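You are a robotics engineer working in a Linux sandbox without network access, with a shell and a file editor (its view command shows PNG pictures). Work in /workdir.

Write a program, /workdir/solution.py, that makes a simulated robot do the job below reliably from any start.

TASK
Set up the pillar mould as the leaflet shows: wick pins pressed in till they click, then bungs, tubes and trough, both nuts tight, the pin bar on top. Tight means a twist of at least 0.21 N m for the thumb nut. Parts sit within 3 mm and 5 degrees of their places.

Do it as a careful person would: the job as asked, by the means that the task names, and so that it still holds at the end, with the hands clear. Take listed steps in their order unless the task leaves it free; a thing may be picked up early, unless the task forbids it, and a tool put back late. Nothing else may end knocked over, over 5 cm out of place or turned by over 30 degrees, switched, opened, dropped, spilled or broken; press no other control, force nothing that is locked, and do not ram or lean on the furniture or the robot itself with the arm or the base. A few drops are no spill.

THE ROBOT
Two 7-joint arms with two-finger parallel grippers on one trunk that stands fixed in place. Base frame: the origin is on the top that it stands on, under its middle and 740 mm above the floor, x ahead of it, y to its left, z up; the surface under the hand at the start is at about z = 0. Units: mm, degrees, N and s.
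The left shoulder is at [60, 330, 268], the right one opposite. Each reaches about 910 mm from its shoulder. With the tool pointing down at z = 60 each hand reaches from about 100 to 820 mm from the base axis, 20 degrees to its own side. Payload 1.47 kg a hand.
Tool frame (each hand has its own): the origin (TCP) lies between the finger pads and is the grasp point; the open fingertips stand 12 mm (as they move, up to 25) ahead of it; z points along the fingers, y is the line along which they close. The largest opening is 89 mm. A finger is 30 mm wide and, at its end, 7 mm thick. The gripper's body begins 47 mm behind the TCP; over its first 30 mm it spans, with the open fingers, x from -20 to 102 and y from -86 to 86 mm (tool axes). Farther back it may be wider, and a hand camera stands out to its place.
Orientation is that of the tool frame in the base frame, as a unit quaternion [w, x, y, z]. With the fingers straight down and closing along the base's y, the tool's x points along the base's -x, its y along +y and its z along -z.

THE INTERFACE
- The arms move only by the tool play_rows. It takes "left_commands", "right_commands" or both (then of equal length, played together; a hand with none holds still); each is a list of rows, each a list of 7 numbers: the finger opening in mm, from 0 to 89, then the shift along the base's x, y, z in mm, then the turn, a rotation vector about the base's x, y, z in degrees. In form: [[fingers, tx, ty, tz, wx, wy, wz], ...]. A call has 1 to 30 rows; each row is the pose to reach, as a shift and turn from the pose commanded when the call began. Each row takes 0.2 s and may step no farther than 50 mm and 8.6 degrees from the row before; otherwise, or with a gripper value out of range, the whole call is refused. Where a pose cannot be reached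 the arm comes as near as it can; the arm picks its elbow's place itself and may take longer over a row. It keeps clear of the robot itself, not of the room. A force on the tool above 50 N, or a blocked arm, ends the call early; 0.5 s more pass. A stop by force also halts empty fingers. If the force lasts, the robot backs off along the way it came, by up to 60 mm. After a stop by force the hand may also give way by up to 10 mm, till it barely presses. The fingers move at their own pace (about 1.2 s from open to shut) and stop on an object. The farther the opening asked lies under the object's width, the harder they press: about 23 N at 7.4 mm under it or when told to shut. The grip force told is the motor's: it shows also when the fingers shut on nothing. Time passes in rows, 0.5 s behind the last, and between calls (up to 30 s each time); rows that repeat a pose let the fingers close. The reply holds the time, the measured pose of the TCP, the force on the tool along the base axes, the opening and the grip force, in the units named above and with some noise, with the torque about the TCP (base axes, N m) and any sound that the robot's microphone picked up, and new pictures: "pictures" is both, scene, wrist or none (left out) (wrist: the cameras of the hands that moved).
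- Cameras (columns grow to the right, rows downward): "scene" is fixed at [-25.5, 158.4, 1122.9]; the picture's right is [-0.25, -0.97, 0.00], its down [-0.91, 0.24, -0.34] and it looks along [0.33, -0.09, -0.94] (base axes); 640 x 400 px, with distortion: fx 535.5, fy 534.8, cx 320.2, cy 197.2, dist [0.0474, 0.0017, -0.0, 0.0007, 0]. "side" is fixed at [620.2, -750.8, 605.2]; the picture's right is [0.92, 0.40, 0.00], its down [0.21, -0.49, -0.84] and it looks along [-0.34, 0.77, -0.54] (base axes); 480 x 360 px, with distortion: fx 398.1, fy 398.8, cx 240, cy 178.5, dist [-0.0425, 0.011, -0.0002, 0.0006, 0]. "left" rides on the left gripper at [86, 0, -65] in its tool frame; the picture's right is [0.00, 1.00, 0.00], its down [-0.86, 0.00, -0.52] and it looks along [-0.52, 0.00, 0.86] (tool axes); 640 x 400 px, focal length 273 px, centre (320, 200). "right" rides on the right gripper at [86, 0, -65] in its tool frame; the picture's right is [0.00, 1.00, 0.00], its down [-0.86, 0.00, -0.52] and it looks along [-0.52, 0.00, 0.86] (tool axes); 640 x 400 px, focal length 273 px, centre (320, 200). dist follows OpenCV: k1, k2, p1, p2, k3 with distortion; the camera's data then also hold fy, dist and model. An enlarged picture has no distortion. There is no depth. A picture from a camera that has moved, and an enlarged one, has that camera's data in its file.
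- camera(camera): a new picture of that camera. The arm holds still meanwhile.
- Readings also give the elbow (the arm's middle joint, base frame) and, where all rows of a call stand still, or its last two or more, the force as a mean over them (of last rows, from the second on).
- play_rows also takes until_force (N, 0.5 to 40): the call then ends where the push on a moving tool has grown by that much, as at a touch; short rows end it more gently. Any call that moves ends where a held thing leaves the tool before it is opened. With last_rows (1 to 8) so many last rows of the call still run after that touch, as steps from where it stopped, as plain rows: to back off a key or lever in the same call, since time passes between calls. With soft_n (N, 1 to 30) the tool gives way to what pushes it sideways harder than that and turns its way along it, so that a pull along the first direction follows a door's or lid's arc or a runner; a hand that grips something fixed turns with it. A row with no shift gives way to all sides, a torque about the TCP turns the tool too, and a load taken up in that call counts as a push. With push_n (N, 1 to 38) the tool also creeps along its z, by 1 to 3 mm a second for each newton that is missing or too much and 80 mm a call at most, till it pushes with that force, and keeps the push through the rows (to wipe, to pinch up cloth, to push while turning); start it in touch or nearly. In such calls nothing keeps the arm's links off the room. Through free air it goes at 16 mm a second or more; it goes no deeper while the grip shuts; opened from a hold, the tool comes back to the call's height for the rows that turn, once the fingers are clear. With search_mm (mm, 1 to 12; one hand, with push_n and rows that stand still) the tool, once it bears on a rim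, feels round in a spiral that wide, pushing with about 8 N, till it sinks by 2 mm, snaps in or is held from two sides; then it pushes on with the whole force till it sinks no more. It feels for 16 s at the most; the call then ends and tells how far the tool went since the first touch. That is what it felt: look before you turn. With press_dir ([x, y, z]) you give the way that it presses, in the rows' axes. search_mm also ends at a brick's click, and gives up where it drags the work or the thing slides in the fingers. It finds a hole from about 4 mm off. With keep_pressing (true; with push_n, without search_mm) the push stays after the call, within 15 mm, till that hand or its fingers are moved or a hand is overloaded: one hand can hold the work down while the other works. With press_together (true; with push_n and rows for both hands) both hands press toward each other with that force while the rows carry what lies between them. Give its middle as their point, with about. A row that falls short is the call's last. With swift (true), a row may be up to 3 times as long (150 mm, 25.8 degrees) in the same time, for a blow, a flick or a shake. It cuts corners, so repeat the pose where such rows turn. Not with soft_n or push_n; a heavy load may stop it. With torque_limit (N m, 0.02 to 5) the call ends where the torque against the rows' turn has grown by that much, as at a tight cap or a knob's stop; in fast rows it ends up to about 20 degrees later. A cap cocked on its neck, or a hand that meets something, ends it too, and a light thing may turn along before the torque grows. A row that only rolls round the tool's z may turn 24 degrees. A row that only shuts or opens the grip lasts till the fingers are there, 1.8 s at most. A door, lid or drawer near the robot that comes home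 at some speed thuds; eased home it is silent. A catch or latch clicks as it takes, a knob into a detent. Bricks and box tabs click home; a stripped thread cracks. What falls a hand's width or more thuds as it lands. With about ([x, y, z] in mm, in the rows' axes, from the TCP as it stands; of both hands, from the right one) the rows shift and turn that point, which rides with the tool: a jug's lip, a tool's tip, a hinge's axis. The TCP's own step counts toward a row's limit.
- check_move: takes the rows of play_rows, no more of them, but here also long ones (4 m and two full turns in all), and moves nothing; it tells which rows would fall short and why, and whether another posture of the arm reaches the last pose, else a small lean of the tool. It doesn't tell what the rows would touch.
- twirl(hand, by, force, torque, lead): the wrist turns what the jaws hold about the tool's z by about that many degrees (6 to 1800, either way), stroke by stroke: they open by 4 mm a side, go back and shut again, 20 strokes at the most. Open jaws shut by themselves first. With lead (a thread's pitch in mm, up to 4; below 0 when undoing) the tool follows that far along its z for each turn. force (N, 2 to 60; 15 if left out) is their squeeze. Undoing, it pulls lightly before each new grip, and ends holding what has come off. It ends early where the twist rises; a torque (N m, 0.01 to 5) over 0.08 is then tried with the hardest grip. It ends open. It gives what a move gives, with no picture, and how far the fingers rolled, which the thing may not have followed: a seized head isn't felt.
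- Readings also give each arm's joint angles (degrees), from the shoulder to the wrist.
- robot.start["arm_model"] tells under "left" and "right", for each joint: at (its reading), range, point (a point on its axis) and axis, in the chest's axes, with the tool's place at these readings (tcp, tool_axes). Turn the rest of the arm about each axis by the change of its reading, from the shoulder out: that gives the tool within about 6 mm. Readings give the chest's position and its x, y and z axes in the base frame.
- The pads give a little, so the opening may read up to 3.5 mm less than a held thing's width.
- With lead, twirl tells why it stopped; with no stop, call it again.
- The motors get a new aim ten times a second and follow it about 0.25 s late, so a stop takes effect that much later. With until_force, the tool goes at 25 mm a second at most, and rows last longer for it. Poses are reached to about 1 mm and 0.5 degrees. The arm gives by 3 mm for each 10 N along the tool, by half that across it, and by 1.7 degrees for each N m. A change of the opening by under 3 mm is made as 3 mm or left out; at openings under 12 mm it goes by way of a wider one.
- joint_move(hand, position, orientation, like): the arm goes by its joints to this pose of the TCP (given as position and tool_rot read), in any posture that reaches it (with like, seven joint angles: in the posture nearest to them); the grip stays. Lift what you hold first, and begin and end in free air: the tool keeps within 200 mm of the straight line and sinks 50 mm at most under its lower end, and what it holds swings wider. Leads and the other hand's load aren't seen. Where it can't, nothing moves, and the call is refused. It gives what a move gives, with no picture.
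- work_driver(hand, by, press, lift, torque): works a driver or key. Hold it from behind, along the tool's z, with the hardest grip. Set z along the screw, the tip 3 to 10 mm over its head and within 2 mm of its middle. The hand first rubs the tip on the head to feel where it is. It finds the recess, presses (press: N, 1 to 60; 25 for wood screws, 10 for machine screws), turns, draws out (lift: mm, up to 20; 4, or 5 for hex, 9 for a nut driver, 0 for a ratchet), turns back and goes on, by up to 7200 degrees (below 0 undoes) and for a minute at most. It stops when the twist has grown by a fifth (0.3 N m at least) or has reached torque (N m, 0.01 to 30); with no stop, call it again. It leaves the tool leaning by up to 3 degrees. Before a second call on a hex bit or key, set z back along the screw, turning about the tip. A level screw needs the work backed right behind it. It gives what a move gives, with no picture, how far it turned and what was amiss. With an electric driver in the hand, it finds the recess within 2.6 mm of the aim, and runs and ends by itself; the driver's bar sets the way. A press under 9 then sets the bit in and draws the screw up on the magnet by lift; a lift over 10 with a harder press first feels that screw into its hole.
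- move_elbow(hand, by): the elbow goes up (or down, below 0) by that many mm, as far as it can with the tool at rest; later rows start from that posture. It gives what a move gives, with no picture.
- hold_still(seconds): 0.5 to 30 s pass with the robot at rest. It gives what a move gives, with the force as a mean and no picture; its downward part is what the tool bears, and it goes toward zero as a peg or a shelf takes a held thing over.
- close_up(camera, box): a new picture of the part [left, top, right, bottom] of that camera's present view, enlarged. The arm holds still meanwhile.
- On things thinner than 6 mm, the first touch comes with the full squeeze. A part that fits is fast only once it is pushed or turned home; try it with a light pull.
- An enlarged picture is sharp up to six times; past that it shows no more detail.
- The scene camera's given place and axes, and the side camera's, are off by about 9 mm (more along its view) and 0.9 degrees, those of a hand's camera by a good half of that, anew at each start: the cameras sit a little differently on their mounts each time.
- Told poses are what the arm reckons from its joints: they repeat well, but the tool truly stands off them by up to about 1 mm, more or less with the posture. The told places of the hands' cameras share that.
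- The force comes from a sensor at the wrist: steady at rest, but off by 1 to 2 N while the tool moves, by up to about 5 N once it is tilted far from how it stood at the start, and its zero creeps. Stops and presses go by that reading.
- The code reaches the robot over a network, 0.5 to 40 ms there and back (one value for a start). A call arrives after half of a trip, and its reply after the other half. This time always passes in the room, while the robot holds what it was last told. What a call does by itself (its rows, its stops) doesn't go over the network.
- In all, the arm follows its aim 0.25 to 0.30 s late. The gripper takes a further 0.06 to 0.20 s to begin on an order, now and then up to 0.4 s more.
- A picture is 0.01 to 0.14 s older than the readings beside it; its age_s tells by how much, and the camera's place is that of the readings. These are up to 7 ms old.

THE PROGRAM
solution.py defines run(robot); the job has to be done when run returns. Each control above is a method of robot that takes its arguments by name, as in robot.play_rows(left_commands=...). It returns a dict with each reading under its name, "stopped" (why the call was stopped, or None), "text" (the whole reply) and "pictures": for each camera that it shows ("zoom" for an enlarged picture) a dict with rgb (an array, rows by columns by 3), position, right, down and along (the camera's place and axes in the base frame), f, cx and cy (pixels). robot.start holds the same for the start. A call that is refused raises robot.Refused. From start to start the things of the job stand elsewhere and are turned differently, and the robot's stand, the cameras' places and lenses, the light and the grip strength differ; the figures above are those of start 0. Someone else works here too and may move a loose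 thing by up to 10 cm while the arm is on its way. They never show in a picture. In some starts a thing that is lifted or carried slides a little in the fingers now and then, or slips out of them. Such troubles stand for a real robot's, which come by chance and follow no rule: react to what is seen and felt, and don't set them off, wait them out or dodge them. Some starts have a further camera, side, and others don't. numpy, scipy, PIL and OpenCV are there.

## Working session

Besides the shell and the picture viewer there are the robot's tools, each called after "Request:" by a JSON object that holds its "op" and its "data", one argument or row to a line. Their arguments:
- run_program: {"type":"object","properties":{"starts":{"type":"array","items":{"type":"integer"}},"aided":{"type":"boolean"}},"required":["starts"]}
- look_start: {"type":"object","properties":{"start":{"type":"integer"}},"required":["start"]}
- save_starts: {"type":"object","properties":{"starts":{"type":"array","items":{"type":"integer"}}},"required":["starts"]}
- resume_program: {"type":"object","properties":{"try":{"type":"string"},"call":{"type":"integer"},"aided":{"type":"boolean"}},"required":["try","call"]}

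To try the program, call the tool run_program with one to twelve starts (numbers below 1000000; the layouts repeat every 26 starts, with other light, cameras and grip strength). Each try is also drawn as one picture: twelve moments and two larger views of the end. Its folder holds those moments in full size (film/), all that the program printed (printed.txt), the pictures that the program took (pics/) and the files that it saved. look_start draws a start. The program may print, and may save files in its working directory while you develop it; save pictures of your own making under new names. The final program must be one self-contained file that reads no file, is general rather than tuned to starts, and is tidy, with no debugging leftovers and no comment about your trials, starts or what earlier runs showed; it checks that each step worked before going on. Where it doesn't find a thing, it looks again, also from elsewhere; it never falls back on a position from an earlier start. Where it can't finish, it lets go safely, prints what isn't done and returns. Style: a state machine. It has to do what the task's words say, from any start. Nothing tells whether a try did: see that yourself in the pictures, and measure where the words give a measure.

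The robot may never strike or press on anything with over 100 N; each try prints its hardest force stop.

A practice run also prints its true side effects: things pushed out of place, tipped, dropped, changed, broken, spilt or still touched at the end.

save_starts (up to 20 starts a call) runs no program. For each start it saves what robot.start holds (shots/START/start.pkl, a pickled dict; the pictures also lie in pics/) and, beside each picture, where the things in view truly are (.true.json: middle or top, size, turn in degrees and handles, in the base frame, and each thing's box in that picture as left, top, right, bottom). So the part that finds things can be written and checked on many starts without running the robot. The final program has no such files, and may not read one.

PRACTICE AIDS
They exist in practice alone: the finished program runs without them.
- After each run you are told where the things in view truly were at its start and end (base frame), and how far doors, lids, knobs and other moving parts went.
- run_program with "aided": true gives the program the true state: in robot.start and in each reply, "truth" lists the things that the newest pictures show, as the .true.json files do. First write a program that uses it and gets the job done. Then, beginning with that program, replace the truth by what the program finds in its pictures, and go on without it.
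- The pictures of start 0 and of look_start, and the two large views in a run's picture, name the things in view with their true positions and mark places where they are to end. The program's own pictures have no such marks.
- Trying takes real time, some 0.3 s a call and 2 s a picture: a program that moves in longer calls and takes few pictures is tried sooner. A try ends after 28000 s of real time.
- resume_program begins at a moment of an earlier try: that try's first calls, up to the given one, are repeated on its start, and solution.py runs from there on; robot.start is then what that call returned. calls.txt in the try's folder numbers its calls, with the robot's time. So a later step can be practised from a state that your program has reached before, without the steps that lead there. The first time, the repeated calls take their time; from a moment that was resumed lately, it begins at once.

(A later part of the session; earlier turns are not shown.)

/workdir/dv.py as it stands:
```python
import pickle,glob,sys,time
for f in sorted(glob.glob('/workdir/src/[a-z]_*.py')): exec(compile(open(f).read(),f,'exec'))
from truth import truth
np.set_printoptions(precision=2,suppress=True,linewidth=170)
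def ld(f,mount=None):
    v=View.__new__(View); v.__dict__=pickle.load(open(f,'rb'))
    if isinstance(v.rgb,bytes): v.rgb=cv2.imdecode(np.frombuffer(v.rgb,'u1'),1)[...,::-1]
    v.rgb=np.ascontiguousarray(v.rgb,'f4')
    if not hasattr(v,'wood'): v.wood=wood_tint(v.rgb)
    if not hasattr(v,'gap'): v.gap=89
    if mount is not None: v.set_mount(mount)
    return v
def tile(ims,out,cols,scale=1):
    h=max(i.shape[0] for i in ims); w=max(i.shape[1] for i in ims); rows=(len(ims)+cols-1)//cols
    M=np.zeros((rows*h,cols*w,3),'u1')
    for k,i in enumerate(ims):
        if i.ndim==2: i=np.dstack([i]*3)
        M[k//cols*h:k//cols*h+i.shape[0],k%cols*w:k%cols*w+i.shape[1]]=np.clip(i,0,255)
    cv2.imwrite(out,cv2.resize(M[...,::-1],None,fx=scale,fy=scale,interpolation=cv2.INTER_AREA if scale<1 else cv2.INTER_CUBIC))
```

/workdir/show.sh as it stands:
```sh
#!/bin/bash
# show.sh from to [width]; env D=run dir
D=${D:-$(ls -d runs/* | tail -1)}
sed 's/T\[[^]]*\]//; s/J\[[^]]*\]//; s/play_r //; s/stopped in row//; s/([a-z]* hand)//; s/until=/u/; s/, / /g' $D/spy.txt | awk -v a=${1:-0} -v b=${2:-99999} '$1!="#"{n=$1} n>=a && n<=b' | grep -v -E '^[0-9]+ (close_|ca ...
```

```bash
cd /workdir && cat src/e_room.py
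```

```text
# ---------------------------------------------------------------- the room and the plans

def hand_clearance(points, place, tool, opening):
    """How far these points stay from the gripper at this pose, and from its way there."""
    inner, reach = opening / 2, finger_reach(opening)
    corner, behind = (np.interp(opening, [0, 28, 62, 89], values) for values in ([56, 65, 78, 87], [40, 44, 56, 68]))
    low_x, high_x, half_y, front = np.array([
        [-16, 16, inner + 8, reach], [-16, 16, inner + 13, reach - 9], [-16, 16, inner + 18, reach - 38],  # fingers
        [-8, 8, (inner + 18 + corner) / 2, (reach - behind) / 2 - 12], [-8, 8, corner, 8 - behind],        # their links
        [-22, 22, 50, -47], [-38, 38, 52, -90], [-56, 0, 17, -80], [-48, 48, 48, -150],                    # the body
        [75, 108, 22, -63], [0, 108, 15, -98]]).T                                                          # the camera
    x, y, z = ((points - place) @ tool).T[..., None]
    beyond = np.stack([np.maximum(low_x - x, x - high_x), np.abs(y) - half_y, z - front])
    return float((np.linalg.norm(np.maximum(beyond, 0), axis=0) + np.minimum(beyond.max(0), 0)).min(initial=99))


def grasp_path(thing, tool):
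    """The TCP's places on its way to grip a thing: at carrying height, just over it, and at the grip."""
    kind = thing.kind
    grip = thing.point(z=kind.tip) - tool @ [-19 * tool[2, 0], 0, finger_reach(kind.gap)]
    over = grip + max(30, kind.height - kind.tip + 14) * UP
    return over + tool[:, 2] * max(CARRY_HEIGHT - over[2], 0) / tool[2, 2], over, grip


def load_clearance(points, thing, tool):
    """How far these points stay from a round thing that is drawn away along a leaning tool."""
    high, over, grip = grasp_path(thing, tool)
    feet = thing.centre + np.linspace(over, high, 16) - grip
    offsets = points[:, None] - feet
    return float(np.hypot(np.maximum(np.hypot(offsets[..., 0], offsets[..., 1]) - thing.kind.width / 2, 0),
                          np.minimum(offsets[..., 2], 0)).min(initial=99))


class Room:
    """What is known of the table: the mould, the loose things, the leaflet and the wall."""

    def __init__(self, hands):
        self.hands, self.base, self.block, self.leaflet = hands, None, None, None
        self.edge, self.loose, self.fitted = COLUMNS[0, 1] + 170, [], set()

    def seated(self, kind, slot, foot=None):
        return Thing(self.base.point(slot, kind.seat if foot is None else foot), self.base.yaw, kind)

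    def standing(self):
        """Everything on the table but the leaflet."""
        mould = [self.seated(POST, slot) for slot in STUDS] + [self.seated(*part) for part in self.fitted]
        return [thing for thing in (self.base, self.block, *mould, *self.loose) if thing]

    def obstacles(self, thing, known_as=None):
        """Points on all that stands near this thing, but for itself and what it sits on."""
        points = [other.surface() for other in self.standing()
                  if other is not known_as and apart(other.centre, thing.centre) > (-1 if other.kind.long else 3)]
        ring = heading(np.arange(0, 360, 12.0))
        for z in np.arange(10, 350, 20.0):
            points += [at(column, z) + (54 if 20 < z < 190 else 66) * ring for column in COLUMNS]
            points.append(z * UP + (52 if z < 120 else 30) * ring)
        if self.leaflet:
            along, z = (grid.reshape(-1, 1) for grid in np.meshgrid(np.linspace(-220, 220, 45), np.linspace(0, 235, 24)))
            points.append(self.leaflet.point(along, z, LEAFLET.width / 2 - 0.65 * z))
        points = np.vstack(points)
        return points[thing.outline_distance(points) < 230]

    def arm_is_clear(self, hand, joints):
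        """Whether the arm at these angles keeps off the wall, the mast and the other arm's resting place."""
        points, axes, tcp, tool = hand.chain.forward(joints)
        housings = points[[3, 5], 1] + 85 * np.abs(axes[[3, 5], 1]) + 50
        extremes = tcp[1] + np.array([[92, 0, -80], [0, 50, -55], [0, -50, -55]]) @ tool[1] + 35
        line = np.vstack([np.linspace(points[3], points[5], 5), points[6], tcp - 70 * tool[:, 2]])
        other = COLUMNS[(1 + hand.side) // 2]
        return (max(*housings, *extremes) < self.edge + 12 and np.hypot(line[:, 0], line[:, 1]).min() > 105
                and np.hypot(*(line - other)[:, :2].T).min() > 245)

    def admits(self, hand, place, tool):
        joints = hand.posture(place, tool)
        return joints is not None and abs(joints[6]) < 162 and joints[3] > 38 and self.arm_is_clear(hand, joints)

    def staging(self, hand, place, tool):
        """The nearest place from which the arm can swing freely, or None."""
        outward = hand.azimuth(place)
        shifts = [(length * (1 + abs(np.sin(np.radians(way)))), length * heading(outward + way))
                  for length in range(30, 300, 30) for way in range(0, 360, 30)]
        for _, shift in [(0, 0)] + sorted(shifts, key=lambda one: one[0]):
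            spot = place + shift
            if (spot[0] > 150 and min(apart(spot, column) for column in COLUMNS) > 265
                    and apart(spot, hand.shoulder) < 620 and self.admits(hand, spot, tool)):
                return spot
        return None

    def outlook(self, hand, outward, radius=380.0, lean=-15.0):
        """A pose high over the table, turned outward by this much or as far as the wall allows."""
        for angle in np.arange(outward, outward - 100, -5.0) * hand.side:
            place, tool = at(hand.shoulder + radius * heading(angle), 380), attitude(angle + 180, lean)
            if self.admits(hand, place, tool):
                break
        return place, tool


@dataclass
class Plan:
    """Which hand takes which thing, how its tool stands at both ends, and how much room that leaves."""
    hand: Hand
    thing: Thing
    lean: float
    yaw: float
    end_yaw: float
    room: float
    spot: Thing = None      # where the thing is set down on the way; None where it goes to the mould


class Planner:
    """Chooses grips that keep the hand clear of everything, and a stop on the way where one is needed."""
    LEAST, FAIR, AMPLE = 2.0, 6.0, 14.0
    LEANS = (0.0, -15.0, 15.0, -30.0, 30.0, 40.0)

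    def __init__(self, room):
        self.room, self.refused = room, []

    def stance(self, hand, thing, lean, yaws, points):
        """The roomiest of these yaws at which the hand reaches the thing, as (room, yaw), or None."""
        if not 70 < apart(thing.centre, hand.shoulder) < 740:
            return None
        ranked = []
        for yaw in yaws:
            if not any(hand is who and lean == how and apart(thing.centre, where) < 15 and abs(wrap(yaw - way)) < 25
                       for who, how, where, way in self.refused):
                tool = attitude(yaw, lean)
                room = min(self.AMPLE, hand_clearance(points, grasp_path(thing, tool)[2], tool, thing.kind.opening),
                           load_clearance(points, thing, tool) if lean and thing in self.room.loose else 99)
                ranked.append((room - 0.02 * abs(wrap(yaw - hand.azimuth(thing.centre) - 180)), room, yaw))
        for _, room, yaw in sorted(ranked, reverse=True):
            tool = attitude(yaw, lean)
            high, _, grip = grasp_path(thing, tool)
            if (room >= self.LEAST and self.room.admits(hand, grip, tool) and self.room.admits(hand, high, tool)
                    and self.room.staging(hand, high, tool) is not None):
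                return room, yaw
        return None

    def pick_yaws(self, thing):
        if thing.kind is PIN:
            return [thing.yaw + way for way in range(0, 360, 15) if abs(wrap(way, 180)) > 20]
        return [thing.yaw, thing.yaw + 180] if thing.kind.long else list(range(0, 360, 15))

    def direct(self, thing, slot, known_as=None):
        """The best plan that takes the thing straight to its place on the mould, or None."""
        kind, plans = thing.kind, []
        target = self.room.seated(kind, slot, LOWEST.get(kind))
        here = self.room.obstacles(thing, known_as or thing)
        there = self.room.obstacles(target) if not kind.long else np.zeros((0, 3))
        ways = (0, 180) if kind.long else (30, -30, 150, -150) if kind is not NUT else (60, -60, 120, -120)
        for lean in self.LEANS if kind is PIN else (0.0,):
            for hand in self.room.hands:
                pick = self.stance(hand, thing, lean, self.pick_yaws(thing), here)
                fit = pick and self.stance(hand, target, lean, [target.yaw + way for way in ways], there)
                if fit:
                    plans.append(Plan(hand, thing, lean, pick[1], fit[1], pick[0]))
            if any(plan.room >= self.FAIR for plan in plans):
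                break
        return max(plans, default=None, key=lambda plan: plan.room - 0.02 * max(
            apart(place, plan.hand.shoulder) for place in (thing.centre, target.centre)))

    def is_free(self, spot, known_as, margin):
        points = self.room.obstacles(spot, known_as)
        return spot.outline_distance(points).min(initial=99) > margin and spot.centre[1] < self.room.edge - 100

    def relay(self, thing, slot):
        """A plan that sets a round thing down where an upright hand can take it to the mould, or None."""
        here = self.room.obstacles(thing, thing)
        spots = [Thing(np.array([x, y, 0.0]), 0.0, thing.kind) for x in range(170, 541, 25)
                 for y in self.room.base.centre[1] + np.arange(-450, 451, 25)]
        spots = [spot for spot in sorted(spots, key=lambda spot: apart(spot.centre, thing.centre))
                 if min(apart(spot.centre, column) for column in COLUMNS) > 250]
        for least in (self.FAIR, self.LEAST):
            for lean in self.LEANS:
                for hand in sorted(self.room.hands, key=lambda hand: apart(thing.centre, hand.shoulder)):
                    pick = self.stance(hand, thing, lean, self.pick_yaws(thing), here)
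                    for spot in (spot for spot in spots if self.is_free(spot, thing, 30)) if pick and pick[0] >= least else ():
                        drop = self.stance(hand, spot, lean, self.pick_yaws(spot), self.room.obstacles(spot, thing))
                        onward = drop and drop[0] >= self.FAIR and self.direct(spot, slot, thing)
                        if onward and onward.room >= self.FAIR:
                            return Plan(hand, thing, lean, pick[1], drop[1], pick[0], spot)
        return None

    def slide(self, thing, slot):
        """A plan that slides a long thing sideways with shut fingers till it can be gripped, or None."""
        pushed = replace(thing, kind=replace(thing.kind, tip=thing.kind.marks.z, opening=0.0, gap=0.0))
        here = self.room.obstacles(thing, thing)
        for way in sorted((1, -1), key=lambda way: -apart(thing.point(across=way), self.room.base.centre)):
            for distance in range(10, 91, 10):
                spot = replace(thing, centre=thing.point(across=way * distance))
                if not self.is_free(spot, thing, 4):
                    break
                onward = self.direct(spot, slot, thing)
                for lean in self.LEANS[:3] if onward and onward.room >= self.FAIR + 3 else ():
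                    for hand in sorted(self.room.hands, key=lambda hand: apart(thing.centre, hand.shoulder)):
                        start = self.stance(hand, pushed, lean, [thing.yaw + 90, thing.yaw - 90], here)
                        if start and self.stance(hand, replace(pushed, centre=spot.centre), lean, [start[1]], here):
                            return Plan(hand, pushed, lean, start[1], start[1], start[0], spot)
        return None

    def plan(self, kind, slot):
        """The best way to bring a thing of this kind to this place on the mould, or None."""
        target = self.room.seated(kind, slot)
        things = sorted((thing for thing in self.room.loose if thing.kind is kind),
                        key=lambda thing: apart(thing.centre, target.centre))
        best = None
        for thing in things:
            plan = self.direct(thing, slot)
            if plan and (not best or plan.room - abs(plan.lean) > best.room - abs(best.lean)):
                best = plan
            if best and best.room >= self.AMPLE and not best.lean:
                break
        if kind is PIN or best and best.room >= self.FAIR:
            return best
        detours = (self.slide(thing, slot) if kind.long else self.relay(thing, slot) for thing in things)
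        return next(filter(None, detours), best)


LOWEST = {PIN: -2.0, BUNG: 124.0}
```

```bash
cd /workdir && cat src/f_job.py
```

```text
# ---------------------------------------------------------------- the job

class Stuck(Exception):
    """The job cannot go on."""


FLANGE = Marks(SOCKETS, 16, 17, ruddy)
NUDGES = [np.array([x, y, 0.0]) for x, y in sorted(
    ((x, y) for x in np.arange(-4.5, 4.6, 1.5) for y in (-1.5, 0.0, 1.5)), key=lambda shift: np.hypot(shift[0], 1.4 * shift[1]))]
PRESSES = ((6, 0), (10, 0), (13, 0), (15, -2), (15, 2), (16, -4), (16, 4), (20, 0), (22, -3), (22, 3), (25, 0))
FEEDS = {PIN: (19.5, 10, 3), BUNG: (131, 124, 2), TUBE: (19, 12, 6), TROUGH: (109, 101, 5), NUT: (126, 112, 3), BAR: (125, 118, 2.5)}


class Job:
    """The state machine: each state is a method that returns the next one."""

    def __init__(self, robot):
        self.robot = robot
        self.left, self.right = self.hands = Hand(robot, "left"), Hand(robot, "right")
        self.room = Room(self.hands)
        self.planner = Planner(self.room)
        self.hand = self.kind = self.slot = self.plan = self.hold = None
        self.parked, self.tries = set(), {}

    def run(self):
        state = self.survey
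        try:
            while state:
                state = state()
        except Stuck as reason:
            print("Stopped:", reason)
        self.withdraw()

    # ------------------------------------------------------------ getting about

    def travel(self, hand, place, tool):
        """Takes the hand to a pose at carrying height or over it, with the other arm out of the way."""
        other = self.right if hand is self.left else self.left
        if other not in self.parked:
            self.park(other)
        self.parked.discard(hand)
        return self.go(hand, place, tool)

    def go(self, hand, place, tool):
        if hand.aim[2] < CARRY_HEIGHT - 5:
            hand.move(at(hand.aim, CARRY_HEIGHT))
        if apart(hand.aim, place) > 60 or np.linalg.norm(turn_of(tool @ hand.aim_tool.T)) > 20:
            here, there = self.room.staging(hand, hand.aim, hand.aim_tool), self.room.staging(hand, place, tool)
            if there is None:
                raise Stuck("there is no way for the arm")
            if here is not None and apart(here, hand.aim) > 1:
                hand.move(here)
            way = np.linspace(hand.joints, hand.posture(there, tool), 10)[1:-1]
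            if not all(self.room.arm_is_clear(hand, joints) for joints in way):
                angle = -20 * hand.side
                hand.swing(at(hand.shoulder + 330 * heading(angle), CARRY_HEIGHT + 20),
                           turn([0, 0, angle - hand.azimuth(there)]) @ tool)
            hand.swing(there, tool)
        arrived = hand.move(place, tool)
        if hand.stopped:
            raise Stuck("the arm met something on its way")
        return arrived

    def park(self, hand):
        self.go(hand, *self.room.outlook(hand, 70, lean=0))
        self.parked.add(hand)

    def withdraw(self):
        for hand in self.hands:
            if hand not in self.parked:
                self.park(hand)
        missing = [f"{kind.name} at {slot:+.0f}" for kind in ORDER for slot in kind.slots if (kind, slot) not in self.room.fitted]
        print("Not done: " + ", ".join(missing) if missing else "The mould is set up.")

    # ------------------------------------------------------------ looking

    def look_round(self, hand, angles):
        views = []
        for outward in angles:
            self.go(hand, *self.room.outlook(hand, outward, 330 if outward < -60 else 380))
            views.append(hand.look())
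            if hand is self.left:
                self.room.edge = max(self.room.edge, table_edge(views))
        hand.wood = np.median([view.wood[:2] for view in views], axis=0)
        for view in views:
            view.wood[:2] = hand.wood
        return views

    def calibrate(self, hand):
        """Fits the camera's mount and the base's pose to the sockets, seen from five sides."""
        base, views = self.room.base, []
        middle = base.point(min(SOCKETS[1:-1], key=lambda along: apart(base.point(along), hand.shoulder)))
        for way, z, lean in ((180, 280, 0), (80, 175, 0), (180, 175, -25), (280, 175, 0), (240, 132, 0)):
            tool = attitude(hand.azimuth(middle) + way, lean)
            if not views:
                self.travel(hand, at(middle, z), tool)
            hand.move(at(middle, max(z, 175)), tool)
            if z >= 175 or hand.feel(at(middle, z)):
                views.append(hand.look(at(middle, BASE.marks.z), 0.46 * (z + 70)))
        hand.move(at(middle, CARRY_HEIGHT))
        for slack in (22, 3):
            sightings = [(view, [(along, view.project(centre)) for along, centre in find_marks(view, base, BASE.marks, slack)])
                         for view in views]
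            if sum(bool(pixels) for _, pixels in sightings) < 3:
                raise Stuck("the base's sockets cannot be made out")
            hand.mount, base, misfit = adjust(sightings, base, hand.mount)
        if misfit > 1.0:
            raise Stuck("the views of the base's sockets disagree")
        self.room.base = Thing(base.centre, base.yaw, BASE)

    def take_stock(self, views):
        """Notes where the loose things are that these views show."""
        room = self.room
        centre, half = np.array([300.0, room.edge - 625, 0.0]), (380, 640)
        room.leaflet = next(iter(search(LEAFLET, views, centre, half)), room.leaflet)
        room.loose = [thing for thing in room.loose if thing.kind is PIN]
        for kind in (TROUGH, BAR, BLOCK, TUBE, BUNG, NUT):
            wanted = 1 if kind is BLOCK else sum((kind, slot) not in room.fitted for slot in kind.slots)
            for pose in self.unclaimed(search(kind, views, centre, half), kind)[:wanted]:
                if kind is BLOCK and room.block:
                    self.shift(room.block, pose)
                elif kind is BLOCK:
                    room.block = Thing(pose.centre, pose.yaw, BLOCK)
                    room.loose += [Thing(pose.point(along, PIN_FOOT), pose.yaw, PIN) for along in BLOCK.marks.places]
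                else:
                    room.loose.append(Thing(pose.centre, pose.yaw, kind))

    def unclaimed(self, poses, kind, known_as=None):
        """Those of the poses that no other known thing accounts for."""
        others = [other for other in self.room.standing() if other is not known_as and (kind is not BLOCK or other.kind not in (PIN, BLOCK))]
        return [pose for pose in poses if all(other.outline_distance(pose.centre) > 6 for other in others)]

    def shift(self, thing, pose):
        """Takes a new pose for a thing; the block's pins go with it."""
        yaw = thing.yaw + wrap(pose.yaw - thing.yaw, 180)
        if thing is self.room.block:
            for pin in (other for other in self.room.loose if other.kind is PIN):
                along = (pin.centre - thing.centre) @ heading(thing.yaw)
                pin.centre, pin.yaw = Pose(pose.centre, yaw).point(along, PIN_FOOT), yaw
        thing.centre, thing.yaw = pose.centre, yaw

    def sight(self, thing):
        """Looks for the thing round its known place, and notes where it is; False where it doesn't show."""
        view = self.hand.look(thing.point(z=thing.kind.height), 125 + thing.kind.length / 3)
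        poses = self.unclaimed(search(thing.kind, [view], thing.centre, 115, 0.4), thing.kind, thing)
        for pose in poses:
            if apart(pose.centre, thing.centre) < 9 and abs(wrap(pose.yaw - thing.yaw, 180)) < 6:
                return True
        if poses:
            self.shift(thing, poses[0])
        return bool(poses)

    def gauge(self, pose, marks, near, slack):
        """The pose as its marks round the place near give it, or None."""
        span = 1.6 * marks.radius + slack + (8 if len(marks.places) == 1 else 50)
        return measure(self.hand.look(at(near, pose.centre[2] + marks.z), span), pose, marks, slack)

    def mould_marks(self):
        """The marks that show on the mould before the present part is on."""
        free = tuple(slot for slot in SOCKETS if (self.kind, slot) not in self.room.fitted or self.kind is PIN)
        if self.kind in (PIN, BUNG, TUBE):
            return replace(FLANGE if self.kind is TUBE else BASE.marks, places=free)
        if self.kind is TROUGH:
            return Marks(SOCKETS, TUBE.seat + TUBE.height, TUBE.marks.radius, dark)
        return replace(TROUGH.marks, z=TROUGH.seat + TROUGH.marks.z, shade=dark)

    def check_base(self):
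        """Measures where the base stands now."""
        base = self.room.base
        for _ in range(2):
            pose = self.gauge(base, self.mould_marks(), base.point(np.clip(self.slot, -100, 100)), 6)
            if pose:
                base.centre, base.yaw = pose.centre, pose.yaw
                return True
            for pose in search(BASE, [self.hand.look()], base.centre, 115, 0.3)[:1]:
                self.shift(base, pose)
        return False

    # ------------------------------------------------------------ states

    def survey(self):
        seen = {self.right: self.look_round(self.right, (-15, 28, 70))}
        self.parked.add(self.right)
        seen[self.left] = self.look_round(self.left, (-15, 28, 70, -42, -75))
        poses = search(BASE, sum(seen.values(), []), np.array([330.0, 0.0, 0.0]), (300, 600))
        if not poses:
            raise Stuck("the mould's base is not to be seen")
        self.room.base = Thing(poses[0].centre, poses[0].yaw, BASE)
        self.calibrate(self.left)
        self.park(self.left)
        self.parked.discard(self.right)
        seen[self.right] += self.look_round(self.right, (-42, -75))
        self.calibrate(self.right)
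        for hand, views in seen.items():
            for view in views:
                view.set_mount(hand.mount)
        self.take_stock(sum(seen.values(), []))
        return self.choose

    def look_again(self):
        views = []
        for hand in self.hands:
            self.travel(hand, *self.room.outlook(hand, 70))
            views += self.look_round(hand, (70, 28, -15, -42, -75))
        self.take_stock(views)
        return self.choose

    def choose(self):
        room = self.room
        todo = [(kind, slot) for kind in ORDER for slot in (kind.slots if kind is TUBE else kind.slots[::-1])[::-1]
                if (kind, slot) not in room.fitted]
        if not todo:
            return None
        self.kind, self.slot = todo[0]
        self.tries[todo[0]] = self.tries.get(todo[0], 0) + 1
        if self.tries[todo[0]] > 8:
            raise Stuck(f"the {self.kind.name} could not be fitted")
        self.plan = self.planner.plan(self.kind, self.slot)
        if not self.plan:
            if self.tries[todo[0]] > 3:
                raise Stuck(f"no {self.kind.name} is within reach")
            return self.look_again
        self.hand = self.plan.hand
        return self.approach

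    def approach(self):
        plan, hand = self.plan, self.hand
        tool = attitude(plan.yaw, plan.lean)
        if not self.travel(hand, grasp_path(plan.thing, tool)[0], tool):
            return self.refuse()
        hand.grip(plan.thing.kind.opening)
        shown = self.room.block if self.kind is PIN else next(
            thing for thing in self.room.loose if thing.centre is plan.thing.centre)
        before = shown.centre
        if not self.sight(shown):
            return self.look_again
        if shown.centre is not before:
            return self.choose
        return self.slide if self.kind.long and plan.spot else self.grasp

    def refuse(self):
        """Drops a plan that the arm cannot follow."""
        self.planner.refused.append((self.hand, self.plan.lean, self.plan.thing.centre, self.plan.yaw))
        return self.choose

    def grasp(self):
        plan, hand, kind, thing = self.plan, self.hand, self.kind, self.plan.thing
        tool = attitude(plan.yaw, plan.lean)
        high, over, grip = grasp_path(thing, tool)
        if not hand.reaches([high, over, grip], tool):
            return self.refuse()
        shown = self.room.block if kind is PIN else thing
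        if hand.feel(over, tool):
            pose = self.gauge(shown, shown.kind.marks, thing.centre, 11 if shown.kind.long else 8)
            if pose:
                self.shift(shown, pose)
                if kind.long:
                    tool = attitude(plan.yaw + wrap(thing.yaw - plan.yaw, 180))
                high, over, grip = grasp_path(thing, tool)
                if hand.move(over, tool) and hand.feel(grip, tool, 3, 3):
                    hand.grip(max(kind.gap - 14, 0))
                    if abs(hand.gap - kind.gap) < 2.5:
                        return self.lift
                    hand.grip(kind.opening)
        hand.move(at(hand.aim, max(hand.aim[2], over[2])))
        hand.move(high)
        return self.choose

    def lift(self):
        hand, thing = self.hand, self.plan.thing
        pose = Pose(thing.centre - hand.tool[:, 1] * ((thing.centre - hand.place) @ hand.tool[:, 1]), thing.yaw)
        if self.kind.marks:
            pose = self.gauge(pose, self.kind.marks, pose.point(40 * self.kind.long * np.sign(hand.tool[:, 0] @ heading(pose.yaw))), 3) or pose
        self.hold = Pose(hand.tool.T @ (pose.centre - hand.place), pose.yaw - yaw_of(hand.tool))
        self.room.loose.remove(thing)
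        high, over, _ = grasp_path(thing, hand.aim_tool)
        hand.move(over, step=10)
        hand.move(high)
        return self.set_down if self.plan.spot else self.carry

    def held(self):
        """Where the thing in the hand is."""
        return Pose(self.hand.place + self.hand.tool @ self.hold.centre, yaw_of(self.hand.tool) + self.hold.yaw)

    def still_held(self):
        if abs(self.hand.gap - self.kind.gap) > 3:
            raise Stuck(f"the {self.kind.name} slipped out")
        if self.kind.marks:
            pose = self.held()
            seen = self.gauge(pose, self.kind.marks, pose.point(40 * self.kind.long * np.sign(self.hand.tool[:, 0] @ heading(pose.yaw))), 5)
            self.slid = None if seen is None else (self.hand.tool.T @ (seen.centre - pose.centre), seen.yaw - pose.yaw)

    def set_down(self):
        plan, hand = self.plan, self.hand
        tool = attitude(plan.end_yaw, plan.lean)
        high, over, _ = grasp_path(plan.spot, tool)
        self.travel(hand, high, tool)
        self.still_held()
        hand.feel(over)
        hand.feel(at(over, (plan.spot.centre - tool @ self.hold.centre)[2] - 3), force=3, step=2)
        self.room.loose.append(Thing(at(self.held().centre, 0), 0.0, self.kind))
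        hand.grip(self.kind.opening)
        self.hold = None
        hand.move(over)
        hand.move(high)
        return self.choose

    def slide(self):
        plan, hand = self.plan, self.hand
        tool = attitude(plan.yaw, plan.lean)
        high, over, grip = grasp_path(plan.thing, tool)
        thing = next(thing for thing in self.room.loose if thing.kind is self.kind)
        if hand.feel(over) and not hand.feel(grip - 4 * UP, force=3, step=2) and hand.place[2] < grip[2] + 3:
            way = plan.spot.centre - thing.centre
            hand.move(hand.aim + way * (1 + 6 / np.linalg.norm(way)), step=4, push_n=6)
            thing.centre = plan.spot.centre
        hand.move(hand.aim + 30 * UP)
        hand.move(high + at(hand.aim - over, 0))
        self.sight(thing)
        return self.choose

    def over_slot(self, foot):
        """The pose of the tool that holds the part over its place with its foot at this height."""
        base = self.room.base
        yaw = self.plan.end_yaw
        if self.kind.long:
            yaw += wrap(base.yaw - self.hold.yaw - yaw, 180)
        tool = attitude(yaw, self.plan.lean)
        return base.point(self.slot, foot) - tool @ self.hold.centre, tool

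    def carry(self):
        hand = self.hand
        place, tool = self.over_slot(self.kind.above)
        aside = -60 * heading(self.room.base.yaw - 90) * self.kind.long
        self.travel(hand, at(place + aside, CARRY_HEIGHT), tool)
        self.still_held()
        if not self.kind.long:
            hand.feel(at(place, max(place[2], 180)), tool)
        if not self.check_base():
            raise Stuck("the mould is not to be made out")
        return self.feed

    def feed(self):
        """Lowers the part into its place, feeling round for it where it meets an edge."""
        hand, kind = self.hand, self.kind
        through, bottom, force = FEEDS[kind]
        place, tool = self.over_slot(kind.above)
        hand.move(at(place, hand.aim[2]), tool)
        if not hand.feel(place, tool):
            raise Stuck(f"something is in the {kind.name}'s way")
        for nudge in NUDGES:
            top = place + at(tool @ nudge, 0)
            hand.move(top, tool)
            if kind.above - bottom > 40:
                hand.feel(top - (kind.above - bottom - 26) * UP, tool, force)
            if self.held().centre[2] < bottom + 28 or kind.above - bottom <= 40:
                hand.feel(top - (kind.above - bottom) * UP, tool, force, 2)
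            if self.held().centre[2] < through:
                return {PIN: self.press, NUT: self.tighten}.get(kind, self.let_go)
            hand.move(at(hand.aim, top[2]), step=15)
        raise Stuck(f"the {kind.name} does not go in")

    def press(self):
        """Presses the pin home with the palm, till it clicks."""
        hand = self.hand
        if self.plan.lean:
            hand.grip(PIN.opening)
            hand.move(self.room.base.point(self.slot, 118), attitude(self.plan.end_yaw))
            hand.grip(0)
        hand.heard.clear()
        middle = hand.aim.copy()
        for force, rock in PRESSES:
            hand.push(middle + rock * hand.tool[:, 0], force)
            if "snap" in hand.heard:
                break
        else:
            raise Stuck("the pin did not click")
        hand.grip(PIN.opening)
        hand.move(at(middle, 140))
        return self.let_go

    def tighten(self):
        hand = self.hand
        hand.grip(NUT.opening - 4)
        hand.move(at(hand.aim, 159))
        for _ in range(12):
            hand.twirl(by=720, force=15, torque=0.3, lead=1.5)
            if "rose to the torque" in hand.text:
                return self.let_go
            hand.move(at(hand.aim, max(hand.aim[2], 153.5)))
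        raise Stuck("the nut does not tighten")

    def let_go(self):
        hand = self.hand
        if hand.opening < self.kind.gap + 8:
            hand.grip(self.kind.gap + 16)
        self.hold = None
        self.room.fitted.add((self.kind, self.slot))
        hand.move(at(hand.aim, max(hand.aim[2] + 20, 190)), step=20)
        hand.look(self.room.base.point(self.slot, self.kind.seat + self.kind.height / 2), 60)
        hand.move(at(hand.aim, CARRY_HEIGHT))
        return self.choose


def run(robot):
    Job(robot).run()
```

```bash
cd /workdir && cat t7.py; cat truth.py; cat vv.py; ls runs/ | tail -8; ls runs/030_start3/s*.pkl | tail -5; D=runs/030_start3 ./show.sh 520 620 200
```

```text
from dv import *
class FR:
    def __init__(s,st): s.start=st
def room_of(s):
    T=truth(s); st=pickle.load(open(f'shots/{s}/start.pkl','rb')); J=Job(FR(st)); R=J.room
    P=lambda t,k,z=0: Thing(at(t['centre'],z),t['yaw']%180,k)
    R.base=P(T['base'][0],BASE); by=R.base.centre[1]
    R.edge=525 if by<-50 else 625 if by<40 else 725 if by<140 else 825
    R.leaflet=Thing(R.base.centre+[180,0,0],90,LEAFLET)
    for k in (BUNG,TUBE,TROUGH,BAR,NUT): R.loose+=[P(t,k) for t in T.get(k.name,[])]
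    pins=np.array([t['centre'] for t in T['pin']]); yaw=T['pin'][0]['yaw']%180; al=(pins-pins[0])@heading(yaw)
    c=pins[0]+heading(yaw)*(al.max()-80); R.block=Thing(at(c,0),yaw,BLOCK)
    R.loose+=[Thing(R.block.point(a,6),yaw,PIN) for a in BLOCK.marks.places]
    return J
for s in map(int,sys.argv[1:]):
    J=room_of(s); R=J.room; out=[]; t=time.time()
    for k in ORDER:
        o=''
        for slot in (k.slots[::-1] if k is TUBE else k.slots):
            for _ in range(3):
                if not any(x.kind is k for x in R.loose): R.fitted.add((k,slot)); break
                p=J.planner.plan(k,slot)
                if not p: o+=' FAIL'+str([x.centre[:2] for x in R.loose if x.kind is k]); R.fitted.add((k,slot)); break
                o+=' '+p.hand.name[0]+(f'{p.lean:+.0f}' if p.lean else '')+(f'/{p.room:.0f}' if p.room<10 else '')
                th=next(x for x in R.loose if x.centre is p.thing.centre); R.loose.remove(th)
                if p.spot: R.loose.append(p.spot); o+=f'>{apart(p.spot.centre,th.centre):.0f}'
                else: R.fitted.add((k,slot)); break
        out.append(k.name[:2]+':'+o)
    print(s,' | '.join(out),'%.0fs'%(time.time()-t),flush=True)
import json,glob
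def truth(s):
    T={}
    for f in glob.glob(f'/workdir/shots/{s%26}/pics/*.true.json'):
        for t in json.load(open(f))['things']: T[(t['name'],tuple(t['centre']))]=t
    o={}
    for t in T.values(): o.setdefault(t['name'].split()[-1],[]).append(t)
    return o
if __name__=='__main__':
    for s in range(26):
        o=truth(s)
        if s==1: print(o['nut'])
        print(s,' '.join(f"{n}:"+''.join('(%d %d%s)'%(*t['centre'][:2],' %d'%t['yaw'] if n in('base','bar','trough') else '') for t in (v[:1] if n=='pin' else v)) for n,v in sorted(o.items())))
# vv.py run n n n ... -> m.png : views with the marks expected (green) and found (magenta)
from dv import *
import os
D=sorted(glob.glob('runs/'+sys.argv[1]+'*'))[0]; ims=[]
args=sys.argv[2:]; sc=1; cols=2
for a in list(args):
    if a.startswith('s='): sc=float(a[2:]); args.remove(a)
    if a.startswith('c='): cols=int(a[2:]); args.remove(a)
for a in args:
    d=D
    if ':' in a: d=sorted(glob.glob('runs/'+a.split(':')[0]+'*'))[0]; a=a.split(':')[1]
    n=int(a); v=ld(f'{d}/v{n:04d}.pkl'); im=np.ascontiguousarray(255*(v.rgb/255)**0.8,'u1')
    if os.path.exists(f'{d}/m{n:04d}.pkl'):
        c,y,(pl,z,r,sh),sl=pickle.load(open(f'{d}/m{n:04d}.pkl','rb')); P=Pose(c,y); M=Marks(pl,z,r,globals()[sh])
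        for al in pl:
            for p in v.project(P.point(al,z)+r*heading(np.arange(0,360,45.))): cv2.circle(im,tuple(int(x) for x in np.clip(p,-99,999)),1,(0,255,0),-1)
        for al,cc in find_marks(v,P,M,sl):
            for p in v.project(cc+r*heading(np.arange(22,360,45.))): cv2.circle(im,tuple(int(x) for x in p),1,(255,0,255),-1)
    cv2.putText(im,a,(5,20),0,0.7,(255,255,0),2); ims.append(im)
tile(ims,'m.png',cols,sc)
025_start0
026_start0
027_start0
028_start0
029_start0
029_start3
030_start0
030_start3
runs/030_start3/s0552.pkl
runs/030_start3/s0556.pkl
runs/030_start3/s0591.pkl
runs/030_start3/s0627.pkl
runs/030_start3/s0663.pkl
   # marks 520 r17 -100:-0.8,1.1 -50:0.2,0.8
   # > carry -> feed
521 r t804.3 [329.8 151.3 248.0] F[0.2 -0.6 -0.6]  g31.6  ['head pan tilt: [12.4 63.5]']
522 r u4.0 t805.0 [329.8 152.0 247.8] F[0.1 -0.3 -0.4]  g31.6  ['head pan tilt: [12.4 63.5]']
523 r t805.8 [329.9 151.9 247.8] F[0.4 -0.5 -0.5]  g31.6  ['head pan tilt: [12.4 63.5]']
524 r u6 t811.1 [329.7 151.6 129.5] F[0.6 -0.8 -0.2]  g31.6  ['head pan tilt: [12.4 63.5]']
525 r u6 t814.5 [330.2 152.4 107.5] F[0.4 -1.2 0.5]  g31.6  ['head pan tilt: [12.4 63.5]' ' 13 : TOUCH']
   # > feed -> let_go
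526 r t815.9 [330.3 151.4 107.7] F[0.2 -0.9 0.1]  g46.8  ['head pan tilt: [12.4 63.5]']
527 r t817.4 [330.3 151.5 189.6] F[0.0 -0.5 -0.3]  g46.8  ['head pan tilt: [12.4 63.5]']
529 r t818.6 [329.7 150.9 274.6] F[0.6 -0.2 -0.2]  g46.8  ['head pan tilt: [12.4 63.5]']
   # > let_go -> choose
   # PLAN tube -100.0 right (406.5 -260.0 0 0.0) lean 0.0 yaw 195 240 room 14.0 spot None real 1202
   # > choose -> approach
530 joint_ r t820.8 [406.3 -260.7 275.3] F[0.3 -0.4 -0.4]  g46.8  ['head pan tilt: [12.4 63.5]']
531 r t821.5 [406.3 -260.0 275.1] F[0.4 -0.2 -0.4]  g46.8  ['head pan tilt: [12.4 63.5]']
532 r t822.5 [406.4 -260.0 275.1] F[0.6 -0.2 -0.5]  g46.8  ['head pan tilt: [12.4 63.5]']
   # search tube 533 (407.5 -259.0 0 0.0)
   # > approach -> grasp
535 r u4.0 t829.1 [406.2 -260.3 128.8] F[0.4 -0.3 0.3]  g46.8  ['head pan tilt: [12.4 63.5]']
   # marks 536 r14 0:-0.4,0.1
537 r t830.0 [406.2 -260.3 129.0] F[0.6 -0.5 0.3]  g46.8  ['head pan tilt: [12.4 63.5]']
538 r u3 t833.1 [406.4 -259.3 91.6] F[0.4 -0.2 0.0]  g46.8  ['head pan tilt: [12.4 63.5]']
539 r t834.6 [406.4 -259.4 91.6] F[0.3 -0.2 0.2]  g32.0  ['head pan tilt: [12.4 63.5]']
   # > grasp -> lift
   # marks 540 r14 0:0.4,-0.1
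541 r t836.1 [406.0 -259.8 128.5] F[0.4 -0.5 -0.6]  g32.0  ['head pan tilt: [12.4 63.5]']
542 r t837.4 [405.6 -260.4 274.3] F[0.7 -0.2 -0.6]  g32.0  ['head pan tilt: [12.4 63.5]']
   # hold [-0.4  0.2 91.6] 165.07
   # > lift -> carry
543 joint_ r t839.8 [331.4 100.7 274.5] F[0.3 -0.4 -1.0]  g32.0  ['head pan tilt: [12.4 63.5]']
544 r t841.4 [329.7 102.7 275.6] F[0.7 -0.7 -0.6]  g32.0  ['head pan tilt: [12.4 63.5]']
   # marks 545 r14 0:0.1,0.7
   # slid (array([ 0.7 -0.3 -0. ]) 0.0)
546 r u4.0 t843.2 [330.1 102.5 247.1] F[0.1 -0.3 -0.6]  g32.0  ['head pan tilt: [12.4 63.5]']
   # marks 547 r17 -100:-0.6,-0.3
   # > carry -> feed
548 r t844.0 [330.0 102.5 247.3] F[0.0 -0.6 -0.7]  g32.0  ['head pan tilt: [12.4 63.5]']
549 r u4.0 t844.7 [330.4 101.1 247.2] F[0.2 -0.8 -0.5]  g32.0  ['head pan tilt: [12.4 63.5]']
550 r t845.5 [330.1 101.3 247.8] F[0.3 -0.6 -0.6]  g32.0  ['head pan tilt: [12.4 63.5]']
551 r u6 t850.8 [329.5 101.8 130.1] F[0.6 -0.2 -0.3]  g32.0  ['head pan tilt: [12.4 63.5]']
552 r u6 t854.4 [329.9 101.8 108.0] F[0.4 -1.0 0.4]  g32.0  ['head pan tilt: [12.4 63.5]' ' 14 : TOUCH']
   # > feed -> let_go
553 r t855.7 [329.9 101.8 107.9] F[0.4 -0.8 -0.2]  g46.8  ['head pan tilt: [12.4 63.5]']
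554 r t857.4 [330.1 102.1 190.6] F[0.3 -0.5 0.1]  g46.8  ['head pan tilt: [12.4 63.5]']
556 r t858.6 [329.6 101.4 274.1] F[0.1 -0.4 -0.3]  g46.8  ['head pan tilt: [12.4 63.5]']
   # > let_go -> choose
   # > choose -> look_again
557 joint_ r t862.8 [190.9 -687.1 380.3] F[0.7 -0.1 0.2]  g46.8  ['head pan tilt: [12.4 63.5]']
558 r t863.7 [190.9 -687.2 380.2] F[0.7 -0.2 0.3]  g46.8  ['head pan tilt: [12.4 63.5]']
559 l t865.4 [189.6 687.2 379.9] F[-0.1 -0.9 -0.5]  g47.2  ['head pan tilt: [12.4 63.5]']
560 l t866.2 [189.7 687.2 380.1] F[-0.1 -0.8 -0.6]  g47.2  ['head pan tilt: [12.4 63.5]']
562 joint_ l t867.9 [395.6 508.3 379.5] F[-0.3 0.1 -0.8]  g47.2  ['head pan tilt: [12.4 63.5]']
563 l t868.6 [395.6 508.2 379.4] F[-0.3 0.0 -0.8]  g47.2  ['head pan tilt: [12.4 63.5]']
565 joint_ l t870.4 [426.4 231.4 379.7] F[-0.4 0.7 -0.5]  g47.2  ['head pan tilt: [12.4 63.5]']
566 l t871.2 [426.5 232.0 379.7] F[-0.4 0.7 -0.4]  g47.2  ['head pan tilt: [12.4 63.5]']
568 joint_ l t872.7 [342.0 75.1 380.6] F[-0.6 1.1 -0.1]  g47.2  ['head pan tilt: [12.4 63.5]']
569 l t873.4 [342.1 75.8 379.0] F[-0.4 1.2 -0.1]  g47.2  ['head pan tilt: [12.4 63.5]']
571 joint_ l t875.0 [151.9 -17.3 380.2] F[-0.6 1.0 0.5]  g47.2  ['head pan tilt: [12.4 63.5]']
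572 l t875.8 [145.2 11.1 379.3] F[-0.8 1.0 0.6]  g47.2  ['head pan tilt: [12.4 63.5]']
574 l t876.6 [153.3 -17.7 379.6] F[-0.8 1.2 0.5]  g47.6  ['head pan tilt: [12.4 63.5]']
575 joint_ l t880.8 [189.0 687.2 379.9] F[-0.3 0.1 0.2]  g47.2  ['head pan tilt: [12.4 63.5]']
576 l t881.6 [189.4 686.9 380.0] F[-0.2 0.1 0.1]  g47.2  ['head pan tilt: [12.4 63.5]']
577 r t882.9 [189.9 -686.8 379.4] F[0.6 -0.6 0.0]  g46.8  ['head pan tilt: [12.4 63.5]']
578 r t883.6 [189.8 -686.9 379.7] F[0.5 -0.5 0.2]  g46.8  ['head pan tilt: [12.4 63.5]']
580 joint_ r t885.4 [396.5 -508.2 380.6] F[0.0 -0.9 0.2]  g46.8  ['head pan tilt: [12.4 63.5]']
581 r t886.2 [395.8 -509.0 379.3] F[0.3 -0.4 -0.1]  g46.8  ['head pan tilt: [12.4 63.5]']
583 joint_ r t888.6 [426.9 -232.3 379.8] F[0.5 -0.4 0.3]  g46.8  ['head pan tilt: [12.4 63.5]']
584 r t890.1 [426.9 -232.2 379.8] F[0.4 -0.2 0.1]  g46.8  ['head pan tilt: [12.4 63.5]']
586 joint_ r t891.5 [341.8 -75.6 379.5] F[0.5 -0.4 0.0]  g46.8  ['head pan tilt: [12.4 63.5]']
587 r t892.2 [342.0 -75.9 380.5] F[0.7 -0.3 -0.2]  g46.8  ['head pan tilt: [12.4 63.5]']
589 joint_ r t893.8 [152.5 17.9 379.7] F[0.5 -0.2 -0.3]  g46.8  ['head pan tilt: [12.4 63.5]']
590 r t894.5 [145.4 -11.4 379.5] F[0.4 -0.3 0.0]  g46.8  ['head pan tilt: [12.4 63.5]']
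   # search leaflet 561 (529.5 227.5 0 90.0) (679.5 539.5 0 37.5) (679.5 20.5 0 177.5)
   # search trough 561 (219.0 196.0 0 95.0)
   # search bar 561 (471.0 196.0 0 90.0)
   # search block 561 (261.0 535.0 0 90.0)
   # search tube 561 (321.0 304.0 0 0.0)
   # search bung 561 NONE
   # search nut 561 (263.5 -244.0 0 0.0) (365.5 -137.5 0 0.0) (230.5 117.5 0 0.0) (227.5 165.5 0 0.0) (647.5 75.5 0 0.0)
   # > look_again -> choose
   # > choose -> look_again
592 r t912.7 [153.6 18.0 379.9] F[0.0 -1.2 0.4]  g46.8  ['head pan tilt: [12.4 63.5]']
593 joint_ r t916.2 [189.1 -687.3 380.3] F[0.1 -0.8 0.2]  g46.8  ['head pan tilt: [12.4 63.5]']
594 r t917.0 [189.6 -686.9 380.2] F[0.3 -0.6 0.3]  g46.8  ['head pan tilt: [12.4 63.5]']
595 l t917.9 [189.5 687.3 379.9] F[-0.1 -0.5 -0.5]  g47.2  ['head pan tilt: [12.4 63.5]']
596 l t918.7 [190.0 687.0 379.9] F[-0.2 -0.8 -0.4]  g47.2  ['head pan tilt: [12.4 63.5]']
598 joint_ l t920.5 [395.8 508.3 379.5] F[-0.2 -0.1 -0.6]  g47.2  ['head pan tilt: [12.4 63.5]']
599 l t921.2 [395.4 508.8 379.5] F[-0.2 -0.2 -0.5]  g47.2  ['head pan tilt: [12.4 63.5]']
601 joint_ l t922.9 [426.7 231.0 380.1] F[-0.6 0.8 -0.5]  g47.2  ['head pan tilt: [12.4 63.5]']
602 l t923.6 [426.6 231.9 380.0] F[-0.5 0.6 -0.2]  g47.2  ['head pan tilt: [12.4 63.5]']
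604 joint_ l t925.0 [341.9 75.4 379.7] F[-0.6 0.9 0.0]  g47.2  ['head pan tilt: [12.4 63.5]']
605 l t925.7 [342.6 75.7 379.7] F[-0.6 1.1 0.0]  g47.2  ['head pan tilt: [12.4 63.5]']
607 joint_ l t927.3 [152.4 -18.1 380.3] F[-0.8 1.1 0.6]  g47.2  ['head pan tilt: [12.4 63.5]']
608 l t928.1 [145.6 11.5 379.7] F[-0.7 1.0 0.5]  g47.2  ['head pan tilt: [12.4 63.5]']
610 l t928.9 [153.1 -17.7 379.7] F[-0.8 0.9 0.4]  g47.6  ['head pan tilt: [12.4 63.5]']
611 joint_ l t932.5 [189.0 687.6 379.8] F[-0.5 -0.2 0.5]  g47.2  ['head pan tilt: [12.4 63.5]']
612 l t933.2 [189.7 687.5 380.1] F[-0.3 -0.3 0.4]  g47.6  ['head pan tilt: [12.4 63.5]']
613 r t934.4 [189.7 -687.1 379.6] F[0.1 -0.9 0.1]  g46.8  ['head pan tilt: [12.4 63.5]']
614 r t935.1 [189.7 -687.2 380.1] F[0.6 -0.9 0.1]  g46.8  ['head pan tilt: [12.4 63.5]']
616 joint_ r t936.8 [395.8 -508.0 380.1] F[0.4 -0.8 -0.1]  g46.8  ['head pan tilt: [12.4 63.5]']
617 r t937.5 [395.6 -508.9 380.5] F[0.3 -0.9 0.0]  g46.8  ['head pan tilt: [12.4 63.5]']
619 joint_ r t939.9 [427.4 -231.9 380.4] F[0.2 -1.0 0.2]  g46.8  ['head pan tilt: [12.4 63.5]']
620 r t941.4 [427.4 -231.9 380.4] F[0.4 -1.0 0.0]  g46.8  ['head pan tilt: [12.4 63.5]']
```

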